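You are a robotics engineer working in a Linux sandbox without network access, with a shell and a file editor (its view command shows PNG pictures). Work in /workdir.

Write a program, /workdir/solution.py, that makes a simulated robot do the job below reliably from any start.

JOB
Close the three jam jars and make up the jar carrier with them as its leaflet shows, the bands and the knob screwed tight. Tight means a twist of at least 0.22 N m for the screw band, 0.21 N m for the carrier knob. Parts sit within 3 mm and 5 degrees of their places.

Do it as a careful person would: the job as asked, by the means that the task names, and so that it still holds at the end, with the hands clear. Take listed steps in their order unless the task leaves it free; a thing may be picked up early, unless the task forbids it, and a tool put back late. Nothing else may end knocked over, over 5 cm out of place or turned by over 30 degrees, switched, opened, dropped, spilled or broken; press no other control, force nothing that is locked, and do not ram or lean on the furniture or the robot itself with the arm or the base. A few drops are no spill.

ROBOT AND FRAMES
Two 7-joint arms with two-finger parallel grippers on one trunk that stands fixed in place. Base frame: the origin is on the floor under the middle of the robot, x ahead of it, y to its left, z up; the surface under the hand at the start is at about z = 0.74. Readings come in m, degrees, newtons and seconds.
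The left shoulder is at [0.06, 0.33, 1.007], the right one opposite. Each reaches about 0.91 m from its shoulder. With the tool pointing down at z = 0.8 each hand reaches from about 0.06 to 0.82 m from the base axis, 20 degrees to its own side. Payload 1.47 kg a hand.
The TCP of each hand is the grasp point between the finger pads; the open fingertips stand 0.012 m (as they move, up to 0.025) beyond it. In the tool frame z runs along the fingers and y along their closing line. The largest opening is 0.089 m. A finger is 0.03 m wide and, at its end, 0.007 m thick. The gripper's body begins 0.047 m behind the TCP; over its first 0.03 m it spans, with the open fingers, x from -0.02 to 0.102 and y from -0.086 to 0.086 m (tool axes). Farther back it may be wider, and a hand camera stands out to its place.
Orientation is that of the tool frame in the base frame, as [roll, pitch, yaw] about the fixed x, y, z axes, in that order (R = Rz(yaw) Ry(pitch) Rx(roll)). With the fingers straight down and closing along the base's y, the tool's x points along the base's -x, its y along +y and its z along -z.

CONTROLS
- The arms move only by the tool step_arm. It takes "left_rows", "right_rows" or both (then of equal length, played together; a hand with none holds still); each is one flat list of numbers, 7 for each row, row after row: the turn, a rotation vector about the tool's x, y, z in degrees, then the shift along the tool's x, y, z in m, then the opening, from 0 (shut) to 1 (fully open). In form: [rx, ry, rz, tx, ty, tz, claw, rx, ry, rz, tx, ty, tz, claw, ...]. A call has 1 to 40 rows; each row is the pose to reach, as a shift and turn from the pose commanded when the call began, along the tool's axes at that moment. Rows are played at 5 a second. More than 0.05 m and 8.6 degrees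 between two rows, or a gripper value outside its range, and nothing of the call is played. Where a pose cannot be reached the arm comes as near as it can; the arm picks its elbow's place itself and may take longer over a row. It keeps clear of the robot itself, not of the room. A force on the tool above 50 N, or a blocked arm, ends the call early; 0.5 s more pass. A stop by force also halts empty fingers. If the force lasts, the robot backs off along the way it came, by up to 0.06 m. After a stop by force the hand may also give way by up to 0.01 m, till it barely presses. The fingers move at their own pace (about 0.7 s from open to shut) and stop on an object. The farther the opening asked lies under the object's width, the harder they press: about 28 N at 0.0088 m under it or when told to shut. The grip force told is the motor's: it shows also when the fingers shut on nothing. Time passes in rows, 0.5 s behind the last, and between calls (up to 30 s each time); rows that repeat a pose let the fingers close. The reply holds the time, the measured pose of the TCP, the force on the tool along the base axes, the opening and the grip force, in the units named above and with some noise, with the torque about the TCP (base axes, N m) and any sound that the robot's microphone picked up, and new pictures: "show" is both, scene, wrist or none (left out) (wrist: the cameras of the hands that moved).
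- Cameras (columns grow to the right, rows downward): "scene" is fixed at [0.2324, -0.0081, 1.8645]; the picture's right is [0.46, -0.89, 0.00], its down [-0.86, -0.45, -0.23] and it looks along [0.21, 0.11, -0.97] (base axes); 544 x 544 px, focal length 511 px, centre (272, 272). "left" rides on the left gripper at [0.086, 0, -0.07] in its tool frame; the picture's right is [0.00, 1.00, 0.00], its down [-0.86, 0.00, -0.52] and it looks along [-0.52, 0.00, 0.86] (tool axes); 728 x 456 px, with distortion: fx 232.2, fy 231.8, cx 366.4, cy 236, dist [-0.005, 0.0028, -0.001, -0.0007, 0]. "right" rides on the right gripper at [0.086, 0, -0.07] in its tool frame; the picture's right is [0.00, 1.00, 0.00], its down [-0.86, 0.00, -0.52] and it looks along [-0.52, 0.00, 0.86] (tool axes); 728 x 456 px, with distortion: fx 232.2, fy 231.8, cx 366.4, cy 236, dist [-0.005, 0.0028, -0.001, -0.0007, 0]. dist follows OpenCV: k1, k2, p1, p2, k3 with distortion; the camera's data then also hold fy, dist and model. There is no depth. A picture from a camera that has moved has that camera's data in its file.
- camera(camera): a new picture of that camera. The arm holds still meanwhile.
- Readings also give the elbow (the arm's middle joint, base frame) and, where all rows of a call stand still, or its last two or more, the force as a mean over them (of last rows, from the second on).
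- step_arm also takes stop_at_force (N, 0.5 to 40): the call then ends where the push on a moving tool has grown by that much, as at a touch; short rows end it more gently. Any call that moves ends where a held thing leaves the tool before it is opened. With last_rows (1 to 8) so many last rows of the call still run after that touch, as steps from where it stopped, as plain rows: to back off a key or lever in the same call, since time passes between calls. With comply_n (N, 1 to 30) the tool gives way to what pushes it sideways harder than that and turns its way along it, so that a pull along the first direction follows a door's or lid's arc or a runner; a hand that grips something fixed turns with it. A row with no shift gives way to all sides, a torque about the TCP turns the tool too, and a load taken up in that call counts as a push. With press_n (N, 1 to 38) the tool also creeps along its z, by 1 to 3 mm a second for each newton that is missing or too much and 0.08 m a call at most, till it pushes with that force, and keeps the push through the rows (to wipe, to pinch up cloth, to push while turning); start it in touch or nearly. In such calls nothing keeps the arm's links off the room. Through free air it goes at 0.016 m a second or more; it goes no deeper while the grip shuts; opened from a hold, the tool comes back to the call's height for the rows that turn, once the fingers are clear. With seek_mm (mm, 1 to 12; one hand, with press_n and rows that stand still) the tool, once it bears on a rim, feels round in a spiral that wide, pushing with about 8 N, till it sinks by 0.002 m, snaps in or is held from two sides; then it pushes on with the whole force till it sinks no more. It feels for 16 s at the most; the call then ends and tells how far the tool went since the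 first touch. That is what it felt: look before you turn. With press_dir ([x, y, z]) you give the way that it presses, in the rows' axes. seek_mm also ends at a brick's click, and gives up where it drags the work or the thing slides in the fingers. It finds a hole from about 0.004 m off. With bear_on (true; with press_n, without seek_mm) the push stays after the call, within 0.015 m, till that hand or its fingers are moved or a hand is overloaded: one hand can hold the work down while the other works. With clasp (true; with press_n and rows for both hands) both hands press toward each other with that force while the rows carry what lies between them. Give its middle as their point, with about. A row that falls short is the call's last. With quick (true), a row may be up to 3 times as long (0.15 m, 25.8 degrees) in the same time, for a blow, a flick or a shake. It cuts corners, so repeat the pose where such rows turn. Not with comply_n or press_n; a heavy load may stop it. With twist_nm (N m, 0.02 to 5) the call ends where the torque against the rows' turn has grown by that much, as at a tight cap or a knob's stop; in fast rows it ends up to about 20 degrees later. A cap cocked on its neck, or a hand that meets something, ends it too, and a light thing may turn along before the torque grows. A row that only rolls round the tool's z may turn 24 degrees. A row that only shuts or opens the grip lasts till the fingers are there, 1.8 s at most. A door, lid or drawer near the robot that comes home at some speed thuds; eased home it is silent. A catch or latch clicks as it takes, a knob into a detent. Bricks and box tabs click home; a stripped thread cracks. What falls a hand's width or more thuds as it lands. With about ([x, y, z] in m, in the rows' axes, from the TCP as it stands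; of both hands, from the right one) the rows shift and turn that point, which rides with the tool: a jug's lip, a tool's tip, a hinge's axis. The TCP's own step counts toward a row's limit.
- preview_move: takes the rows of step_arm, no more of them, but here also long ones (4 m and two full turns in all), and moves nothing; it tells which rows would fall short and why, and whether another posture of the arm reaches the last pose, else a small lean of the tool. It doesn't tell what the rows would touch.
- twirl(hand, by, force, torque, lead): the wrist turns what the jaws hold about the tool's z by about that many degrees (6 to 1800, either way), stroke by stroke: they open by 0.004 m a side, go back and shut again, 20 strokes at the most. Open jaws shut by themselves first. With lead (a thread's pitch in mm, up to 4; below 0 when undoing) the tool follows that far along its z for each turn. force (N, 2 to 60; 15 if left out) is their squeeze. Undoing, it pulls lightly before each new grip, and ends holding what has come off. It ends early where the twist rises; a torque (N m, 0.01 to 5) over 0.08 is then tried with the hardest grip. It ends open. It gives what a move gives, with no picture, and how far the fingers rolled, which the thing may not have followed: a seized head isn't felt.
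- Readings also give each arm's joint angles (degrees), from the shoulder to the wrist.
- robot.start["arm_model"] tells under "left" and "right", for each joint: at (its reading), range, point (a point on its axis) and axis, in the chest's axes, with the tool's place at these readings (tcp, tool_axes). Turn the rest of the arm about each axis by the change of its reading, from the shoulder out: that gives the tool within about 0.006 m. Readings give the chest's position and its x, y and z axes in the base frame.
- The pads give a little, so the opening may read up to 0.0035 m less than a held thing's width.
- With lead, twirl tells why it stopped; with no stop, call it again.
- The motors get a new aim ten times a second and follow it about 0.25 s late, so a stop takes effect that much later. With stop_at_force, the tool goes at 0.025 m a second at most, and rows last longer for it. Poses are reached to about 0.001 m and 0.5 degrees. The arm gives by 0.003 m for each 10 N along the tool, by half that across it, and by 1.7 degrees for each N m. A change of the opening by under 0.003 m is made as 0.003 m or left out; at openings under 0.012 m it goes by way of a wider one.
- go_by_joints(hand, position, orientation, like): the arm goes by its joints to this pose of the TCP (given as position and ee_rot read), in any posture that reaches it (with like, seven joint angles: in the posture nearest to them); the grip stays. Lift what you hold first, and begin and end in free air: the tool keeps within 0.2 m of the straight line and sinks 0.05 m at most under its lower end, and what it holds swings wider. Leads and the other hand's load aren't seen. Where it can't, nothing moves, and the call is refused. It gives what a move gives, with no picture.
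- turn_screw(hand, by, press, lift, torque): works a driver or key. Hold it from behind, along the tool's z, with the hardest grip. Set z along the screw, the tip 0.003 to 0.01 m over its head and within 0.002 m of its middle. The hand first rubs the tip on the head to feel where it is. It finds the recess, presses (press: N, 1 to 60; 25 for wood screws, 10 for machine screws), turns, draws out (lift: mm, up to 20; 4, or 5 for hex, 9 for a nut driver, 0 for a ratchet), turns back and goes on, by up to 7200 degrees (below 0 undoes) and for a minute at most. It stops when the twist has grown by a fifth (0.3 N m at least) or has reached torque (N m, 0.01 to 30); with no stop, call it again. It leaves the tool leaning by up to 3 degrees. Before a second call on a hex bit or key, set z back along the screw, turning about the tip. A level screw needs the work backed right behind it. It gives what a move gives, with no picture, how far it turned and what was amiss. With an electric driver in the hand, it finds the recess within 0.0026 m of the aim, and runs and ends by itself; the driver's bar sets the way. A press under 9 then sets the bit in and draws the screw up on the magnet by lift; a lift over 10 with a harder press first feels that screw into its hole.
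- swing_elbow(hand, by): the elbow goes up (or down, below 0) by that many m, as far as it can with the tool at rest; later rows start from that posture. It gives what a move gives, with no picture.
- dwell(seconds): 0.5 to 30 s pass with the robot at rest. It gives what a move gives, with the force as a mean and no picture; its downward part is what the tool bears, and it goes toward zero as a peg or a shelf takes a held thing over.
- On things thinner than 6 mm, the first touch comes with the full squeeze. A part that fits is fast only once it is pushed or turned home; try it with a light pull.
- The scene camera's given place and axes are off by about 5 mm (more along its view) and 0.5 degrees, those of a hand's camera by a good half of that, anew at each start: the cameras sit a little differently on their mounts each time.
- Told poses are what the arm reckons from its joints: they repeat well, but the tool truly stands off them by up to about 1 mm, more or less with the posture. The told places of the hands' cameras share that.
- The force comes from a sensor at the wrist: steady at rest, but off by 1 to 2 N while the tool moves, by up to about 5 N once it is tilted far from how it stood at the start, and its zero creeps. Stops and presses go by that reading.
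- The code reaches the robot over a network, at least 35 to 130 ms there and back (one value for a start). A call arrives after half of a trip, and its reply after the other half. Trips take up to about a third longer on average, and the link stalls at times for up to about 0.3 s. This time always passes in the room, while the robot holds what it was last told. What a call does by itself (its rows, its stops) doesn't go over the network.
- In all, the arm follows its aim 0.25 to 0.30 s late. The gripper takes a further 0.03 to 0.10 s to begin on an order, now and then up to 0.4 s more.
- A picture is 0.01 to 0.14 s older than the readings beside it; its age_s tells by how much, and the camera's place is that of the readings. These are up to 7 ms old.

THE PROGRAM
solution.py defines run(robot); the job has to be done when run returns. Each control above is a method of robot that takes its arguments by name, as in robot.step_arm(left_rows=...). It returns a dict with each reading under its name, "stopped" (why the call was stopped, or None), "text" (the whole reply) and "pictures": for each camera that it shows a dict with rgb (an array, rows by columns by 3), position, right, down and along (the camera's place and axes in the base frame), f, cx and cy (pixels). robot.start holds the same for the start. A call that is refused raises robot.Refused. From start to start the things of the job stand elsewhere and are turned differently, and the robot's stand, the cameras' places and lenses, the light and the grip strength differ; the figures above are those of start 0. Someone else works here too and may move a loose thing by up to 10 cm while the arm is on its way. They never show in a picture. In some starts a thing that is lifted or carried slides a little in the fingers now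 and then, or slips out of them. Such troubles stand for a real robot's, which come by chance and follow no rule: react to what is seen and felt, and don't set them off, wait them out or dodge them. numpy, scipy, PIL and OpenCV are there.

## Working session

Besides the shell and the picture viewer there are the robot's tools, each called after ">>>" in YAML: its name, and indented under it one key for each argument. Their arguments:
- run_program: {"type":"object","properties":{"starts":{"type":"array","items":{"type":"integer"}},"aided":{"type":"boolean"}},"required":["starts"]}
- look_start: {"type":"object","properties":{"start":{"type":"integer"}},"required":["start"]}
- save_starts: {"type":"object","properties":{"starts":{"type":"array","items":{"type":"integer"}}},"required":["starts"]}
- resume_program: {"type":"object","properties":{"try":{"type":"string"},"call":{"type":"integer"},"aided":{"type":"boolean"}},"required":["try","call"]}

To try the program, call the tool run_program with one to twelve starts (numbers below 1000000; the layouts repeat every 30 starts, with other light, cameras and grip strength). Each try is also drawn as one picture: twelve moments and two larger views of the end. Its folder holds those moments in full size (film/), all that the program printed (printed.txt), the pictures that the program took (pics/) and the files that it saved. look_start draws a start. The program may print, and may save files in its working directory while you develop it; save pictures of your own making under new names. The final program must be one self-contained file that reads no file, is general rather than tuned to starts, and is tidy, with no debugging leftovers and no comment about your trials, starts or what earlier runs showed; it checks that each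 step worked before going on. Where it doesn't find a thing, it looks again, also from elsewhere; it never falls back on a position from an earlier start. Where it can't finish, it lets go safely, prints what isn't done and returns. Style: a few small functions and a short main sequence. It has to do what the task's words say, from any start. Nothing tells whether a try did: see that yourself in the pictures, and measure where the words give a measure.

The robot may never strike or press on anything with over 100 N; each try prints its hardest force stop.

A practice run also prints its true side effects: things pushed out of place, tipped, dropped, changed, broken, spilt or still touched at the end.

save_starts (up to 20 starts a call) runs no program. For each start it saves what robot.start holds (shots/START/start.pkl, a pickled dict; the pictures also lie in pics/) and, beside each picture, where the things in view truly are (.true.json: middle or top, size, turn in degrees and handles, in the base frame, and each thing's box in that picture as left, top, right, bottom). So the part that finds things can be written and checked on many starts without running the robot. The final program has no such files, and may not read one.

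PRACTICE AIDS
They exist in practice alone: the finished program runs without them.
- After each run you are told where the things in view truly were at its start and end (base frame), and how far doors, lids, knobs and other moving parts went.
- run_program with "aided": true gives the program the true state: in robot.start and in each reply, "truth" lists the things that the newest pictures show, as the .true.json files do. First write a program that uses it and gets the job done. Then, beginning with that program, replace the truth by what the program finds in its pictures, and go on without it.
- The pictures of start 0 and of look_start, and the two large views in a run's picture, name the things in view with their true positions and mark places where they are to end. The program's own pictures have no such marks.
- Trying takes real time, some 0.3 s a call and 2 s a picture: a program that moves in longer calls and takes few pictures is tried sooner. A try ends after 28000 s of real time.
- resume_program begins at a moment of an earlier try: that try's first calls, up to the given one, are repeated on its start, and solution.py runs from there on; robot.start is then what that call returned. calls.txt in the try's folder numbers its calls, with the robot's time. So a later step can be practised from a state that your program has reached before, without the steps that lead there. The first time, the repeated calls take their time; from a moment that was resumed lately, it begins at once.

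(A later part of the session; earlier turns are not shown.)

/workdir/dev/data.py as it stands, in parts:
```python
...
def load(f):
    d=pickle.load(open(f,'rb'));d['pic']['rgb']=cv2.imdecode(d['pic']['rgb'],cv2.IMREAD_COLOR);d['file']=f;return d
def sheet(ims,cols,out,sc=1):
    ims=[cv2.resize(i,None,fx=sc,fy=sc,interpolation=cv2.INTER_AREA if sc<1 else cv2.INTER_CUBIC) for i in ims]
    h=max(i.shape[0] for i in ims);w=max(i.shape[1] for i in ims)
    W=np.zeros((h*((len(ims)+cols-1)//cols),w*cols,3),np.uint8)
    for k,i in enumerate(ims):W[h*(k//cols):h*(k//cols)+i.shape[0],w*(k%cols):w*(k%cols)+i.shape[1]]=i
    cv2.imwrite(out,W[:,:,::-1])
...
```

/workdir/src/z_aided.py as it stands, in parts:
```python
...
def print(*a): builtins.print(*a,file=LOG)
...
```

View /workdir/t.png

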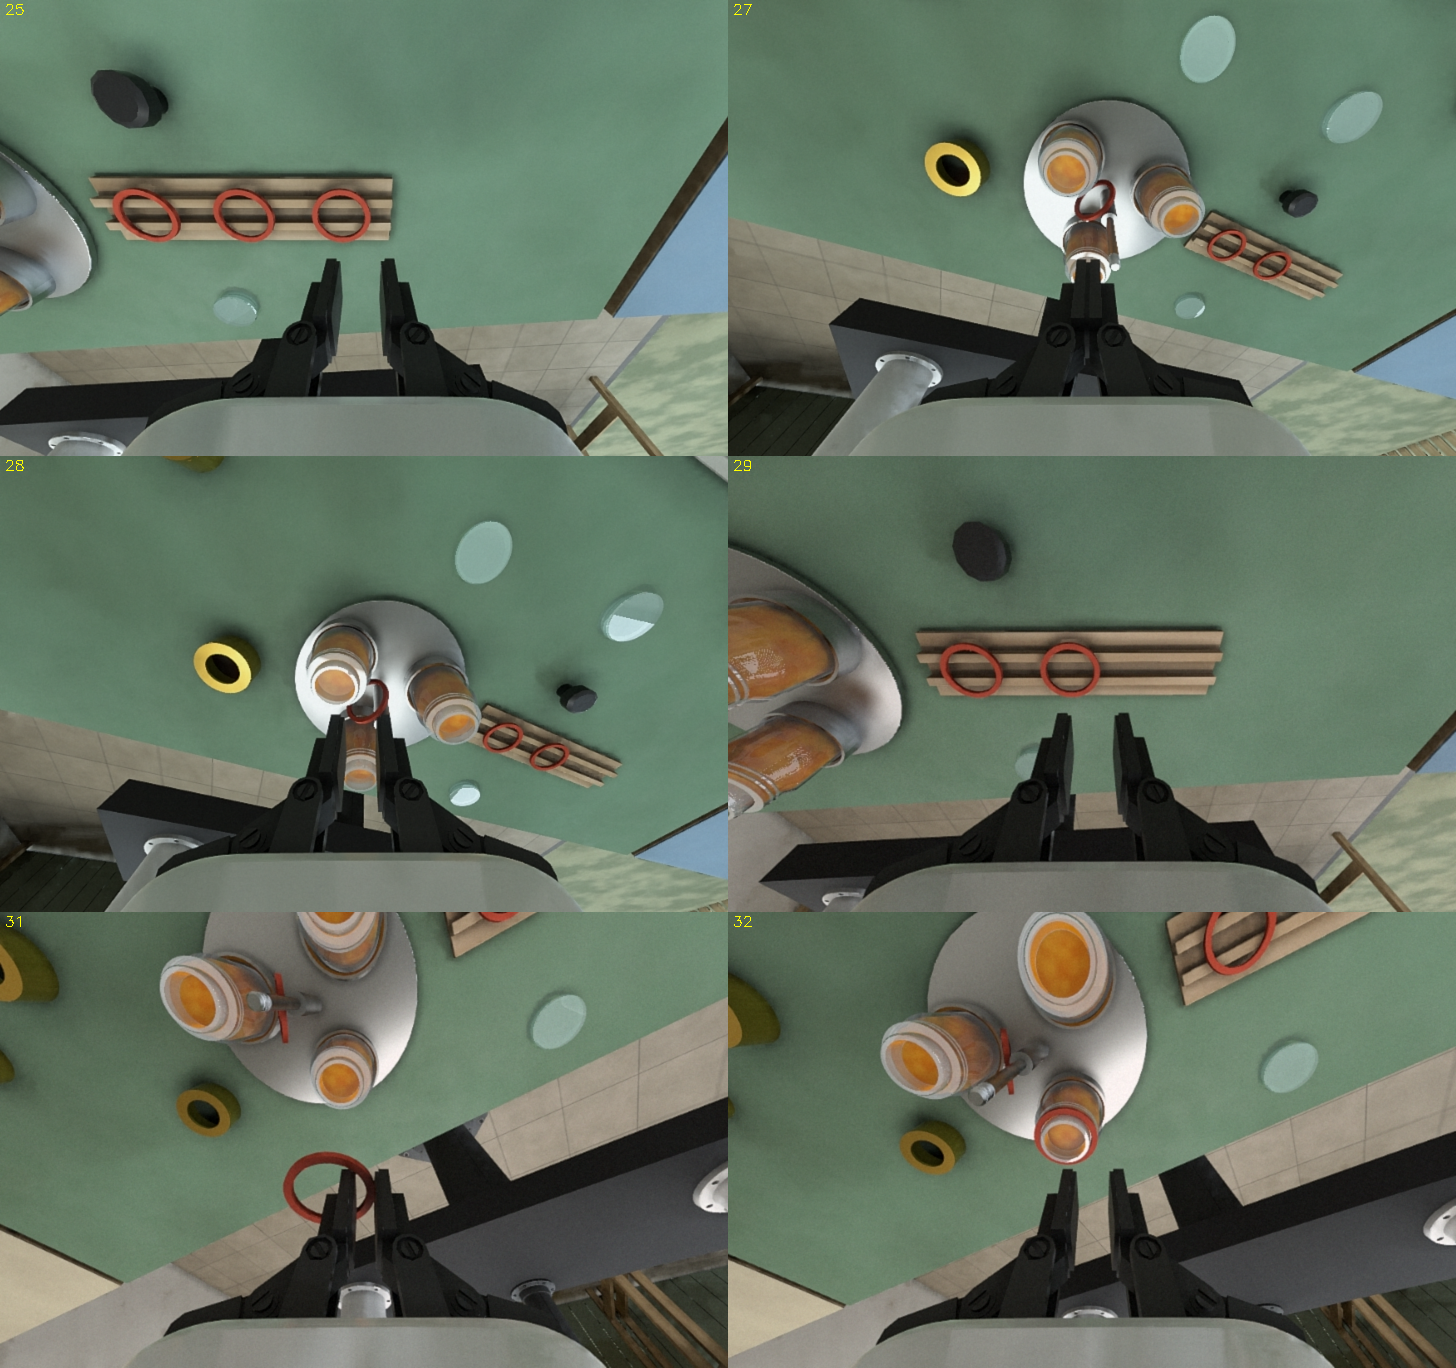

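```bash
cd /workdir; ls; ls runs; wc -l src/*; cat src/a_head.py src/b_hand.py
```

```text
dev
m_scene.png
pics
runs
shots
solution.py
src
start0
stats.py
t.png
t2.png
002_start1
003_start0
004_start0
005_start0
006_start0
007_start0
008_start0
009_start4
010_start4
011_start4
012_start0
013_start0
014_start0
015_start0
016_start31
016_start33
016_start34
016_start35
016_start36
016_start37
   77 src/a_head.py
  130 src/b_hand.py
   82 src/d_plan.py
  249 src/e_job.py
   89 src/z_aided.py
  627 total
"""Closes three jam jars and makes up the jar carrier, in the order of its leaflet."""
from dataclasses import dataclass
from itertools import product

import cv2
import numpy as np
from scipy.optimize import least_squares
from scipy.spatial.transform import Rotation

UP = np.array([0.0, 0.0, 1.0])
TABLE = 0.74
POST_TOP = TABLE + 0.147
POCKET_CIRCLE = 0.062
FULL_OPENING = 0.0887
WALL_GRIP = 0.0191


@dataclass(frozen=True)
class Kind:
    radius: float
    height: float
    grip: float      # height of the TCP over the foot
    opening: float   # of the fingers on their way down to it
    width: float     # as the shut fingers read it
    entry: float     # height of the foot over the table where it first can meet its seat
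    seat: float      # height of the foot over the table once it is put on


KINDS = {
    'jar': Kind(0.029, 0.084, 0.060, 0.072, 0.0577, 0.026, 0.008),
    'ring': Kind(0.0245, 0.004, 0.025, 0.022, 0.0108, 0.092, 0.092),
    'lid': Kind(0.0245, 0.012, 0.0245, 0.062, 0.0483, 0.092, 0.086),
    'band': Kind(0.0285, 0.027, 0.035, 0.070, 0.0565, 0.098, 0.080),
    'sleeve': Kind(0.011, 0.060, 0.060, 0.036, 0.0213, 0.147, 0.075),
    'knob': Kind(0.016, 0.030, 0.038, 0.046, 0.0312, 0.147, 0.142),
}


@dataclass(eq=False)
class Thing:
    kind: str
    foot: np.ndarray
    yaw: float = 0.0


class Trouble(Exception):
    """A step did not work; the text tells why."""


def heading(angle):
    return np.array([np.cos(np.radians(angle)), np.sin(np.radians(angle)), 0.0])


def azimuth(vector):
    return np.degrees(np.arctan2(vector[1], vector[0]))


def wrap(angle):
    return (angle + 180) % 360 - 180


def turned(vector):
    return Rotation.from_rotvec(vector, degrees=True).as_matrix()


def rotvec(matrix):
    return Rotation.from_matrix(matrix).as_rotvec(degrees=True)


def level(point, z):
    return np.array([point[0], point[1], z])


def apart(a, b):
    return np.hypot(a[0] - b[0], a[1] - b[1])


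def tool_frame(turn, tilt=0.0):
    """Fingers down, the camera on the side `turn`, the fingers swung that way by `tilt`."""
    return turned(UP * turn) @ turned([0, -tilt, 0]) @ np.diag([1.0, -1.0, -1.0])


class Hand:
    def __init__(self, robot, side):
        self.robot, self.side = robot, side
        self.sign = 1 if side == 'left' else -1
        self.shoulder = np.array([0.06, 0.33 * self.sign, 1.007])
        self.mount = np.zeros(6)
        self.opening = FULL_OPENING
        self.parked = False
        self.read(robot.start)
        self.aim, self.aim_frame = self.position, self.frame

    def read(self, reply):
        self.position = np.array(reply[self.side + '_position'])
        self.frame = Rotation.from_euler('xyz', reply[self.side + '_ee_rot'], degrees=True).as_matrix()
        self.force = np.array(reply[self.side + '_contact_force'])
        self.twist = reply[self.side + '_wrist_torque'][2]
        self.width = reply[self.side + '_width']
        self.joints = reply[self.side + '_joint angles']
        return reply.get('stopped')

    def play(self, rows, **options):
        """Plays rows of (turn, shift, opening) and tells why they were stopped, if they were."""
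        flat = [float(v) for turn, shift, opening in rows for v in (*turn, *shift, min(opening / FULL_OPENING, 1))]
        stopped = self.read(self.robot.step_arm(**{self.side + '_rows': flat}, **options))
        turn, shift, self.opening = rows[-1]
        self.aim, self.aim_frame = self.aim + self.aim_frame @ shift, self.aim_frame @ turned(turn)
        if stopped or np.linalg.norm(self.aim - self.position) > 0.004 or abs(self.aim_frame - self.frame).max() > 0.04:
            self.aim, self.aim_frame = self.position, self.frame
        self.parked = False
        return stopped

    def grip(self, opening):
        self.play([(np.zeros(3), np.zeros(3), opening)] * 3)

    def wrist_angle(self, position, turn):
        return wrap(turn - azimuth(position - self.shoulder))

    def reaches(self, position, frame):
        wrist = position - 0.247 * frame[:, 2] - self.shoulder
        outward = wrist - (wrist @ frame[:, 2]) * frame[:, 2]
        return 0.2 < np.linalg.norm(wrist - 0.076 * outward / np.linalg.norm(outward)) < 0.642

    def leaning(self, position, frame):
        """The frame, leant outward just as far as it takes to reach the position."""
        axis = heading(azimuth(position - self.shoulder) - 90)
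        frames = (turned(axis * lean) @ frame for lean in range(45))
        return next((f for f in frames if self.reaches(position, f)), frame)

    def posture(self, position, frame):
        """A pose as numbers that can be blended: position, lean, and turn on the wrist's own scale."""
        normal = np.cross(-UP, frame[:, 2])
        lean = normal / np.sinc(np.arccos(np.clip(-frame[2, 2], -1, 1)) / np.pi) * 180 / np.pi
        turn = azimuth(turned(-lean) @ frame[:, 0])
        return np.r_[position, lean, azimuth(position - self.shoulder) + self.wrist_angle(position, turn)]

    def move(self, position, frame=None, **options):
        """Goes straight to a pose with the fingers roughly down, never through the wrist's end stop."""
        frame = self.leaning(position, self.aim_frame if frame is None else frame)
        while True:
            start = self.posture(self.aim, self.aim_frame)
            way = self.posture(position, frame) - start
            count = int(max(np.linalg.norm(way[:3]) / 0.04, (np.linalg.norm(way[3:6]) + abs(way[6])) / 8)) + 1
            rows = []
            for share in np.minimum(np.arange(1, count + 3) / count, 1)[:40]:
                at = start + way * share
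                turn = rotvec(self.aim_frame.T @ turned(at[3:6]) @ tool_frame(at[6]))
                rows.append((turn, self.aim_frame.T @ (at[:3] - self.aim), self.opening))
            stopped = self.play(rows, **options)
            self.aim = self.aim + 0.3 * (self.position - self.aim)
            self.aim_frame = turned(0.3 * rotvec(self.frame @ self.aim_frame.T)) @ self.aim_frame
            if stopped or count <= 40:
                return stopped

    def settle(self, position, frame):
        """Moves, and works off what the arm misses the pose by."""
        for _ in range(3):
            self.move(position, frame)
            if apart(self.position, position) < 0.0007:
                return

    def slide(self, shift, **options):
        """Shifts the tool from where it is told to be, whichever way it points."""
        count = int(np.linalg.norm(shift) / 0.04) + 1
        shares = np.minimum(np.arange(1, count + 3) / count, 1)
        return self.play([(np.zeros(3), self.aim_frame.T @ shift * s, self.opening) for s in shares], **options)

    def travel(self, position, frame, height):
        """Goes up to a free height, across, and down to the position."""
        if self.position[2] < height - 0.005:
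            self.move(level(self.position, height))
        self.move(level(position, max(height, position[2])), frame)
        if position[2] < height - 0.005:
            return self.move(position, frame, stop_at_force=10)

    def swing_to(self, position, frame, joints):
        angles = Rotation.from_matrix(frame).as_euler('xyz', degrees=True)
        self.aim, self.aim_frame, self.parked = np.array(position), frame, False
        self.read(self.robot.go_by_joints(hand=self.side, position=[float(v) for v in position],
                                          orientation=[float(v) for v in angles], like=joints))

    def park(self):
        if not self.parked:
            if self.position[2] < TABLE + 0.25:
                self.move(level(self.position, TABLE + 0.26))
            self.swing_to([0.28, 0.58 * self.sign, TABLE + 0.31], tool_frame(0), [-49, -20, 0, 125, 0, 75, -49])
            self.parked = True

    def stroke(self, angle, step, press, **options):
        """Shuts the fingers, bears down a little and turns clockwise by the angle."""
        down = UP * press
        rolls = np.linspace(0, angle, int(np.ceil(angle / step)) + 1)
        self.grip(0)
        return self.play([(UP * roll, down, 0) for roll in (*rolls, angle, angle)], **options)

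    def wring(self):
        """Turns on in small steps till the twist is ample, and tells the highest twist felt."""
        highest = 0
        for _ in range(15):
            self.play([(UP * 2, np.zeros(3), 0)])
            highest = max(highest, self.twist)
            if highest > 0.4:
                break
        return highest
```

```bash
cd /workdir; cat src/d_plan.py src/e_job.py
```

```text
def box(xs, ys, zs):
    axes = (np.linspace(a, b, int((b - a) / 0.008) + 2) for a, b in (xs, ys))
    return np.array(list(product(*axes, zs)))


def gripper_points(opening):
    """Points on the underside of the gripper, in the tool's frame."""
    half = opening / 2
    tip = np.interp(opening, [0.022, 0.049, 0.07, FULL_OPENING], [0.025, 0.023, 0.018, 0.012])
    finger = np.r_[box((-0.015, 0.015), (half, half + 0.008), [tip]),
                   box((-0.015, 0.015), (half, half + 0.014), [tip - 0.025]),
                   box((-0.015, 0.015), (half, half + 0.028), [-0.022]),
                   box((-0.018, 0.018), (half, half + 0.045), [-0.036]),
                   box((-0.02, 0.02), (0, half), [-0.047]),
                   box((0.02, 0.102), (0, 0.025), [-0.047]),
                   box((-0.042, 0.042), (0, 0.045), [-0.08, -0.14])]
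    return np.r_[finger, finger * [1, -1, 1]]


def pockets(carrier):
    return [carrier.foot + POCKET_CIRCLE * heading(carrier.yaw + 120 * k) for k in range(3)]


def columns(thing):
    """The upright cylinders (x, y, radius, top) that hold a thing."""
    x, y, z = thing.foot
    if thing.kind == 'carrier':
        return [(x, y, 0.1, z + 0.008), (x, y, 0.008, z + 0.075), (x, y, 0.004, POST_TOP)] + \
               [(*p[:2], 0.034, z + 0.026) for p in pockets(thing)]
    if thing.kind == 'board':
        return [(*(thing.foot + s * heading(thing.yaw))[:2], 0.036, z + 0.014) for s in np.linspace(-0.1, 0.1, 7)]
    return [(x, y, KINDS[thing.kind].radius, z + KINDS[thing.kind].height)]


def room(points, things):
    """How far each point is from the nearest thing, which it has to pass over or beside."""
    leaflets = [t for t in things if t.kind == 'leaflet']
    x, y, radius, top = np.array([c for t in things if t not in leaflets for c in columns(t)]).T
    beside = np.hypot(points[:, :1] - x, points[:, 1:2] - y) - radius
    free = np.maximum(beside, points[:, 2:] - top).min(axis=1)
    for leaflet in leaflets:
        back, side, up = ((points - leaflet.foot) @ turned(UP * leaflet.yaw)).T
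        face = np.maximum(-back, 0.59 * up - 0.81 * back)
        free = np.minimum(free, np.max([face, abs(side) - 0.21, up - 0.265], axis=0))
    return free


def hold_offset(kind, tilt):
    """Where the foot of a part lies in the frame of the tool that has taken it with this tilt."""
    height = KINDS[kind].grip + 0.011 * np.sin(np.radians(tilt))
    return tool_frame(0, tilt).T @ [0, WALL_GRIP * (kind == 'ring'), -height]


def fit_of_turns(hand, kind, foot, tilt, turns, things):
    """For each turn of the hand at a part: the room that the gripper has, or -1 out of reach."""
    points, rooms = gripper_points(KINDS[kind].opening), []
    for turn in turns:
        frame = tool_frame(turn, tilt)
        position = foot - frame @ hold_offset(kind, tilt)
        can = abs(hand.wrist_angle(position, turn)) < 160 and hand.reaches(position + 0.02 * UP, frame)
        rooms.append(room(position + points @ frame.T, things).min() if can else -1)
    return np.array(rooms)


def best_turn(hand, kind, foot, tilt, things, turns=np.arange(-180, 180, 10)):
    """The turn of the hand that suits a part at this place best, and its cost."""
    rooms = fit_of_turns(hand, kind, foot, tilt, turns, things)
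    costs = np.maximum(0.02 - rooms, 0) * 100 + abs(hand.wrist_angle(foot, turns)) / 400
    costs[rooms < 0.002] = np.inf
    return turns[costs.argmin()], costs.min()


def longest_stroke(hand, kind, foot, things, most):
    """The turn at which the longest free clockwise stroke at a part begins, and its length."""
    turns = azimuth(foot - hand.shoulder) + np.arange(155, -156, -5)
    free = fit_of_turns(hand, kind, foot, 0, turns, things) > 0.004
    runs = np.split(np.arange(len(turns)), np.flatnonzero(np.diff(free)) + 1)
    run = max(runs, key=lambda r: len(r) * free[r[0]])
    length = min(5 * (len(run) - 1), most) * free[run[0]]
    return turns[run].mean() + length / 2, length


@dataclass
class Plan:
    cost: float
    hand: Hand
    part: Thing
    tilt: float
    take_turn: float
    put_turn: float


class Job:
    def __init__(self, robot):
        self.robot = robot
        self.hands = [Hand(robot, 'left'), Hand(robot, 'right')]
        self.carrier = None
        self.loose = []
        self.fixtures = []
        self.stacks = [[], [], [], []]

    def things(self, without=()):
        every = [self.carrier, *self.fixtures, *self.loose, *sum(self.stacks, [])]
        return [t for t in every if t not in without]

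    def other(self, hand):
        return self.hands[hand is self.hands[0]]

    def seat(self, kind, place):
        stack = self.stacks[place]
        at = stack[-1].foot if stack else [*pockets(self.carrier), self.carrier.foot][place]
        return level(at, TABLE + KINDS[kind].seat)

    def plan(self, kind, goal, below, parts, upright):
        plans = []
        for hand, tilt in product(self.hands, [0] if upright else [0, 10, 20, 30, 40]):
            put_turn, put_cost = best_turn(hand, kind, goal, tilt, self.things(below))
            for part in parts if put_cost < np.inf else []:
                take_turn, take_cost = self.take_turn(hand, part, tilt)
                cost = put_cost + take_cost + tilt / 20 + apart(part.foot, hand.shoulder) + apart(goal, hand.shoulder)
                plans.append(Plan(cost, hand, part, tilt, take_turn, put_turn))
        return min((p for p in plans if p.cost < np.inf), key=lambda p: p.cost, default=None)

    def take_turn(self, hand, part, tilt):
        boards = [t for t in self.fixtures if t.kind == 'board']
        if part.kind == 'ring' and part.foot[2] > TABLE + 0.007:
            return best_turn(hand, 'ring', part.foot, tilt, self.things([part, *boards]),
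                             boards[0].yaw + np.array([-90, 90]))
        return best_turn(hand, part.kind, part.foot, tilt, self.things([part]))

    def free_spot(self):
        spots = np.array(list(product(np.arange(0.33, 0.65, 0.01), np.arange(-0.25, 0.25, 0.01), [TABLE])))
        spots = spots[[all(apart(s, h.shoulder) < 0.68 for h in self.hands) for s in spots]]
        return spots[room(spots, self.things()).argmax()]

    def take(self, plan):
        hand, part, kind = plan.hand, plan.part, KINDS[plan.part.kind]
        frame, offset = tool_frame(plan.take_turn, plan.tilt), hold_offset(part.kind, plan.tilt)
        self.other(hand).park()
        if abs(hand.joints[2]) > 45:
            hand.park()
        hand.opening = kind.opening
        hand.travel(level(part.foot - frame @ offset, part.foot[2] + kind.height + 0.10), frame, TABLE + 0.21)
        expected = part.foot
        part.foot = self.locate(hand, part)
        if apart(part.foot, expected) > 0.015:
            raise Trouble(f'the {part.kind} has been moved')
        position = part.foot - frame @ offset
        hand.settle(level(position, part.foot[2] + kind.height + 0.04), frame)
        touch = part.kind == 'ring'
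        hand.move(position - 0.002 * touch * UP, frame, stop_at_force=3 if touch else 6)
        if hand.position[2] > position[2] + 0.003:
            raise Trouble(f'the fingers met something over the {part.kind}')
        if touch:
            hand.slide(UP * (0.0004 + max(hand.force[2], 0) * 0.0003))
        hand.grip(0)
        if abs(hand.width - kind.width) > 0.003:
            raise Trouble(f'the fingers missed the {part.kind}')
        self.loose.remove(part)
        return hand.frame.T @ (part.foot - hand.position) * [1, 0, 1] + offset * [0, 1, 0]

    def put(self, hand, part, offset, tilt, turn, place, spot=None):
        kind = KINDS[part.kind]
        goal = self.seat(part.kind, place) if spot is None else spot
        frame = tool_frame(turn, tilt)
        height = POST_TOP + 0.02 + np.linalg.norm(offset)
        hand.travel(level(goal - frame @ offset - 0.035 * heading(turn), height), frame, height)
        if spot is None:
            self.locate_seat(hand, place)
            goal = self.seat(part.kind, place)
        offset, axis = self.locate_held(hand, part.kind, offset, tool_frame(0, tilt).T @ UP)
        frame = Rotation.align_vectors([UP], [frame @ axis])[0].as_matrix() @ frame
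        position = goal - frame @ offset
        entry = (kind.entry - kind.seat) * (spot is None)
        hand.move(level(position, height), frame)
        hand.settle(position + (entry + 0.006) * UP, frame)
        hand.move(position - 0.005 * UP, frame, stop_at_force=2 if part.kind == 'ring' else 4)
        print('   short by', round(hand.position[2] - position[2], 4))
        part.foot = goal

    def let_go(self, hand, kind):
        hand.grip(0.017 if kind == 'ring' else KINDS[kind].width + 0.01)

    def fit(self, kind, place):
        for _ in range(5):
            self.draw_carrier_near()
            parts = [t for t in self.loose if t.kind == kind]
            upright = kind in ('ring', 'band', 'knob')
            plan, spot = self.plan(kind, self.seat(kind, place), self.stacks[place], parts, upright), None
            if plan is None:
                spot = self.free_spot()
                plan = self.plan(kind, spot, [], parts, kind == 'ring')
            if plan is None:
                raise Trouble(f'no hand can take a {kind}')
            print('PLAN', kind, place, plan.hand.side, plan.part.foot.round(3), plan.tilt, plan.take_turn, plan.put_turn, spot)
            try:
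                offset = self.take(plan)
                self.put(plan.hand, plan.part, offset, plan.tilt, plan.put_turn, place, spot)
            except Trouble as trouble:
                print('TROUBLE', trouble)
                plan.hand.grip(KINDS[kind].opening)
                self.survey()
                continue
            self.let_go(plan.hand, kind)
            (self.stacks[place] if spot is None else self.loose).append(plan.part)
            plan.hand.move(level(plan.hand.position, plan.part.foot[2] + KINDS[kind].height + 0.075))
            plan.part.foot = self.locate(plan.hand, plan.part)
            if spot is None:
                return plan.hand
        raise Trouble(f'the {kind} would not go on')

    def run_on(self, hand, position, turn, length):
        for _ in range(int(np.ceil(800 / length))):
            hand.move(position, tool_frame(turn))
            hand.stroke(length, 24, 0.0025)
            self.let_go(hand, 'band')

    def tighten(self, hand, kind, position, turn, length, strokes, step):
        for _ in range(strokes):
            hand.move(position, tool_frame(turn))
            twist = hand.wring() if hand.stroke(length, step, 0.0015, twist_nm=0.15) else 0
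            self.let_go(hand, kind)
            if twist > 0.25:
                print('   TIGHT', kind, twist)
                return
        raise Trouble(f'the {kind} does not get tight')

    def draw_carrier_near(self):
        def far(shift, margin):
            places = [*(level(p, TABLE + 0.14) for p in pockets(self.carrier)), level(self.carrier.foot, TABLE + 0.205)]
            return not all(any(h.reaches(p + shift + margin * heading(azimuth(p - h.shoulder)), tool_frame(0))
                               for h in self.hands) for p in places)

        if not far(0, 0):
            return
        others = [*self.fixtures, *self.loose]
        shifts = [length * heading(way) for length in np.arange(0.01, 0.17, 0.01) for way in range(90, 271, 10)]
        shifts = [s for s in shifts if not far(s, 0.012)
                  and room(self.carrier.foot + np.linspace(0.2, 1, 5)[:, None] * s, others).min() > 0.105]
        if not shifts:
            raise Trouble('there is no room to draw the carrier within reach')
        hand = min(self.hands, key=lambda h: apart(self.carrier.foot, h.shoulder))
        self.other(hand).park()
        position = level(self.carrier.foot, POST_TOP - 0.012)
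        frame = hand.leaning(position + 0.06 * UP, tool_frame(azimuth(position - hand.shoulder)))
        hand.opening = 0.04
        hand.travel(position + 0.06 * UP, frame, TABLE + 0.21)
        self.locate_seat(hand, 3)
        print('DRAG', shifts[0])
        if apart(self.carrier.foot, position) < 0.01:
            hand.move(level(self.carrier.foot, position[2]), frame, stop_at_force=6)
            hand.grip(0)
            hand.slide(shifts[0], stop_at_force=30)
            hand.grip(0.04)
            self.carrier.foot = level(hand.position, TABLE)
            hand.move(hand.position + 0.06 * UP)
            self.locate_seat(hand, 3)

    def close_jar(self, hand, place):
        band = self.stacks[place][-1]
        position = level(band.foot, TABLE + 0.111)
        turn, length = longest_stroke(hand, 'band', position - KINDS['band'].grip * UP, self.things(self.stacks[place]), 120)
        print('STROKE', turn, length)
        hand.move(level(position, hand.position[2]), tool_frame(turn))
        self.run_on(hand, position, turn, length)
        turn -= length / 2
        hand.move(position + 0.07 * UP, tool_frame(turn))
        band.foot = self.locate(hand, Thing('band', level(band.foot, TABLE + 0.074)))
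        position = level(band.foot, TABLE + 0.107)
        hand.settle(position, tool_frame(turn))
        hand.grip(0)
        holder = self.other(hand)
        station = np.array([0.5, 0.0, TABLE + 0.36])
        sideways = np.c_[-UP, [holder.sign, 0, 0], [0, -holder.sign, 0]]
        holder.grip(FULL_OPENING)
        holder.swing_to(station + [0, 0.2 * holder.sign, -0.03], turned([holder.sign * 0.5, 0, 0]) @ sideways, [-10, 15, 0, 126, 85, 96, 38])
        hand.travel(station, tool_frame(0), TABLE + 0.27)
        offset, axis = self.locate_held(hand, 'band', UP * (position[2] - band.foot[2]), -UP)
        body = hand.position + hand.frame @ (offset - 0.036 * axis)
        holder.slide(body + [0, 0.1 * holder.sign, 0] - holder.position)
        holder.slide(body - holder.position, stop_at_force=8)
        holder.grip(0)
        self.tighten(hand, 'band', station, 0, 90, 6, 3)
        hand.move(station, tool_frame(0))
        hand.grip(0)
        holder.grip(FULL_OPENING)
        holder.slide(np.array([0, 0.2 * holder.sign, 0.04]))
        holder.park()
        frame = tool_frame(turn)
        pocket = level(pockets(self.carrier)[place], TABLE + 0.008)
        hand.travel(level(pocket - 0.035 * heading(turn), TABLE + 0.27), frame, TABLE + 0.27)
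        stack, self.stacks[place] = self.stacks[place], []
        self.locate_seat(hand, place)
        pocket = self.seat('jar', place)
        self.stacks[place] = stack
        offset, axis = self.locate_held(hand, 'band', offset, axis)
        frame = Rotation.align_vectors([UP], [frame @ axis])[0].as_matrix() @ frame
        position = pocket - frame @ (offset - 0.066 * axis)
        hand.move(level(position, TABLE + 0.27), frame)
        hand.settle(position + 0.024 * UP, frame)
        hand.move(position - 0.005 * UP, frame, stop_at_force=4)
        print('   short by', round(hand.position[2] - position[2], 4))
        self.let_go(hand, 'band')
        hand.move(position + 0.07 * UP)
        band.foot = self.locate(hand, band)

    def screw_knob(self, hand):
        knob = self.stacks[3][-1]
        position = level(knob.foot, TABLE + 0.176)
        turn, length = longest_stroke(hand, 'knob', position - KINDS['knob'].grip * UP, self.things(self.stacks[3]), 270)
        print('STROKE', turn, length)
        hand.move(level(position, hand.position[2]), tool_frame(turn))
        self.tighten(hand, 'knob', position, turn, length, 16, 8)
        hand.move(position + 0.05 * UP)
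        knob.foot = self.locate(hand, Thing('knob', level(knob.foot, TABLE + 0.135)))


def run(robot):
    job = Job(robot)
    job.survey()
    job.calibrate()
    for kind in ('jar', 'ring', 'lid', 'band'):
        supply = np.mean([t.foot for t in job.loose if t.kind == kind], axis=0)
        for place in sorted(range(3), key=lambda k: -apart(job.seat(kind, k), supply)):
            hand = job.fit(kind, place)
            if kind == 'band':
                job.close_jar(hand, place)
    job.fit('sleeve', 3)
    job.screw_knob(job.fit('knob', 3))
    for hand in job.hands:
        hand.park()
```

```bash
cd /workdir; cat src/z_aided.py; cat dev/data.py dev/geo.py dev/truth.py
```

```text
# ---------------- development only ----------------
import pickle
NAMES={'glass-top jar':'jar','sealing ring':'ring','glass disc lid':'lid','screw band':'band','wooden sleeve':'sleeve','carrier knob':'knob','jar carrier':'carrier','ribbed drying board':'board','jar carrier leaflet':'leaflet'}
DATA=[]
LOG=open('log.txt','w',buffering=1)
import builtins
def print(*a): builtins.print(*a,file=LOG)
_read=Hand.read
def read(self,r):
    s=_read(self,r)
    ex=' | '.join(l for l in r['text'].split('\n') if not l.startswith(('left_','right_','chest','time_s')) and 'joints allow' not in l and not l.startswith('truth'))[:150] if r['time_s']>0 else ''
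    import inspect
    st=[f.function for f in inspect.stack()[1:6] if f.function not in('play','run','_run_code','_run_module_code')][:3]
    q=r[self.side+'_joint angles']
    print(f"{r['time_s']:.1f}",self.side[0],'<'.join(st),self.position.round(4).tolist(),r[self.side+'_ee_rot'],'F',self.force.tolist(),'T',self.twist,'w',self.width,'q',round(q[2]),round(q[6]),'e',round(r[self.side+'_elbow'][2],2),ex)
    return s
Hand.read=read
def shot(job,hand,tag,**info):
    cam=hand if isinstance(hand,str) else hand.side
    r=job.robot.camera(camera=cam);pic=dict(r['pictures'][cam])
    T=[]
    for t in r['truth']:
        k=NAMES.get(t['name'])
        if k:
            T.append(dict(kind=k,foot=np.array([*t['centre'][:2],t['foot_top_z'][0]]),centre=np.array(t['centre']),yaw=t['yaw'],tilt=t['tilt']))
    pic['rgb']=cv2.imencode('.png',np.ascontiguousarray(pic['rgb']))[1]
    d=dict(pic=pic,truth=T,tag=tag,cam=cam,**info)
    if cam!='scene': d.update(position=hand.position,frame=hand.frame,width=hand.width)
    pickle.dump(d,open('d%03d.pkl'%len(DATA),'wb'));DATA.append(0)
    return T
def survey(self):
    T=[]
    for hand in self.hands:
        self.other(hand).park()
        hand.opening=FULL_OPENING
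        for x,y in ((0.5,0.42),(0.6,0.12)):
            hand.travel(np.array([x,y*hand.sign,TABLE+0.34]),tool_frame(0,20),TABLE+0.25)
            T+=shot(self,hand,'survey')
    hand.park()
    T+=shot(self,'scene','survey')
    U={}
    for t in T:U[t['kind'],tuple(t['foot'][:2].round(2))]=t
    self.loose=[];self.fixtures=[]
    for t in U.values():
        if t['kind']=='carrier': self.carrier=Thing('carrier',level(t['foot'],TABLE),t['yaw']+30)
        elif t['kind']=='board': self.fixtures.append(Thing('board',t['foot'],t['yaw']))
        elif t['kind']=='leaflet': self.fixtures.append(Thing('leaflet',t['foot']-0.0965*heading(t['yaw']+90),t['yaw']+90))
    for t in U.values():
        if t['kind'] in KINDS and apart(t['foot'],self.carrier.foot)>0.1: self.loose.append(Thing(t['kind'],t['foot']))
Job.survey=survey
def calibrate(self):
    for hand in self.hands:
        self.other(hand).park()
        out=azimuth(self.carrier.foot-hand.shoulder)
        for turn,h in((-135,0.20),(-45,0.28),(45,0.20),(135,0.28)):
            hand.travel(level(self.carrier.foot-0.06*heading(out+turn)-0.05*heading(out),TABLE+h),tool_frame(out+turn),TABLE+0.2)
            shot(self,hand,'calib')
Job.calibrate=calibrate
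def nearest(T,kind,p):
    c=[t for t in T if t['kind']==kind]
    return min(c,key=lambda t:np.linalg.norm(t['foot']-p)) if c else None
def locate(self,hand,part):
    t=nearest(shot(self,hand,'locate',kind=part.kind,guess=part.foot),part.kind,part.foot)
    print('   TRUE',part.kind,t and (t['foot'],t['tilt']),'expected',part.foot.round(4))
    if t is None: return part.foot
    return t['foot']
Job.locate=locate
def locate_seat(self,hand,place):
    stack=self.stacks[place]
    T=shot(self,hand,'seat',kind=stack[-1].kind if stack else 'carrier',guess=self.seat('jar',place),place=place)
    self.lastT=T
    c=nearest(T,'carrier',self.carrier.foot)
    if apart(c['foot'],self.carrier.foot)>0.002: print('   CARRIER MOVED',c)
    shift=level(c['foot'],TABLE)-self.carrier.foot
    self.carrier=Thing('carrier',level(c['foot'],TABLE),c['yaw']+30)
    if stack:
        t=nearest(T,stack[0].kind,stack[0].foot+shift)
        stack[-1].foot=level(t['foot'],stack[-1].foot[2])
Job.locate_seat=locate_seat
def locate_held(self,hand,kind,offset,axis):
    T=shot(self,hand,'held',kind=kind,offset=offset,axis=axis)
    t=nearest(T,kind,hand.position+hand.frame@offset)
    if t:
        true=hand.frame.T@(t['centre']-hand.position)-axis*KINDS[kind].height/2
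        print('   HELD',kind,true.round(4),'tilt',t['tilt'],'expected',offset.round(4),'SLID' if np.linalg.norm(true-offset)>0.0025 else '')
    return offset,axis
Job.locate_held=locate_held
import pickle,glob,cv2,numpy as np
def load(f):
    d=pickle.load(open(f,'rb'));d['pic']['rgb']=cv2.imdecode(d['pic']['rgb'],cv2.IMREAD_COLOR);d['file']=f;return d
def sheet(ims,cols,out,sc=1):
    ims=[cv2.resize(i,None,fx=sc,fy=sc,interpolation=cv2.INTER_AREA if sc<1 else cv2.INTER_CUBIC) for i in ims]
    h=max(i.shape[0] for i in ims);w=max(i.shape[1] for i in ims)
    W=np.zeros((h*((len(ims)+cols-1)//cols),w*cols,3),np.uint8)
    for k,i in enumerate(ims):W[h*(k//cols):h*(k//cols)+i.shape[0],w*(k%cols):w*(k%cols)+i.shape[1]]=i
    cv2.imwrite(out,W[:,:,::-1])
def label(im,t):
    im=np.ascontiguousarray(im).copy();cv2.putText(im,t,(4,14),0,0.5,(255,255,0),1);return im
import json,pickle,numpy as np,cv2
from PIL import Image
def loadpic(path):
    p=json.load(open(path[:-4]+'.json'))
    for k in('position','right','down','along','dist'):
        if k in p:p[k]=np.array(p[k],float)
    p['rgb']=np.array(Image.open(path).convert('RGB'))
    return p
def project(p,X):
    X=np.atleast_2d(X)-p['position']
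    z=X@p['along'];x=X@p['right']/z;y=X@p['down']/z
    if 'dist' in p:
        k1,k2,p1,p2,k3=p['dist'];r=x*x+y*y;g=1+k1*r+k2*r*r+k3*r**3
        x,y=x*g+2*p1*x*y+p2*(r+2*x*x),y*g+p1*(r+2*y*y)+2*p2*x*y
    return np.c_[x*p['f']+p['cx'],y*p.get('fy',p['f'])+p['cy']]
def ray(p,uv):
    uv=np.atleast_2d(uv).astype(float)
    K=np.array([[p['f'],0,p['cx']],[0,p.get('fy',p['f']),p['cy']],[0,0,1]])
    n=cv2.undistortPoints(uv[:,None],K,p.get('dist',np.zeros(5)))[:,0]
    return n[:,:1]*p['right']+n[:,1:]*p['down']+p['along']
def onplane(p,uv,z):
    d=ray(p,uv);return p['position']+d*((z-p['position'][2])/d[:,2:])
def tri(ps,uvs):
    A=np.zeros((3,3));b=np.zeros(3)
    for p,uv in zip(ps,uvs):
        d=ray(p,uv)[0];d/=np.linalg.norm(d);M=np.eye(3)-np.outer(d,d);A+=M;b+=M@p['position']
    return np.linalg.solve(A,b)
import json,numpy as np
def truth(s):
    T={}
    for c in ('scene','left','right'):
        for t in json.load(open(f'/workdir/shots/{s}/pics/000_{c}.true.json'))['things']:
            T[(t['name'],tuple(t['centre']))]=t
    return list(T.values())
```

```bash
cd /workdir; cat > dev/v1.py <<'E'
import sys;sys.path.insert(0,'dev')
from data import *
r=sys.argv[1];tag=sys.argv[2]
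D=[load(f) for f in sorted(glob.glob(f'runs/{r}/d*.pkl'))]
print([(i,d['tag'],d.get('kind')) for i,d in enumerate(D)][:20],len(D))
D=[d for d in D if d['tag']==tag][:int(sys.argv[3])]
sheet([d['pic']['rgb'] for d in D],2,'t.png')
E
python dev/v1.py 016_start33 survey 5
```

```text
[(0, 'survey', None), (1, 'survey', None), (2, 'survey', None), (3, 'survey', None), (4, 'survey', None), (5, 'calib', None), (6, 'calib', None), (7, 'calib', None), (8, 'calib', None), (9, 'calib', None), (10, 'calib', None), (11, 'calib', None), (12, 'calib', None), (13, 'locate', 'jar'), (14, 'seat', 'carrier'), (15, 'held', 'jar'), (16, 'locate', 'jar'), (17, 'locate', 'jar'), (18, 'seat', 'carrier'), (19, 'held', 'jar')] 88
```

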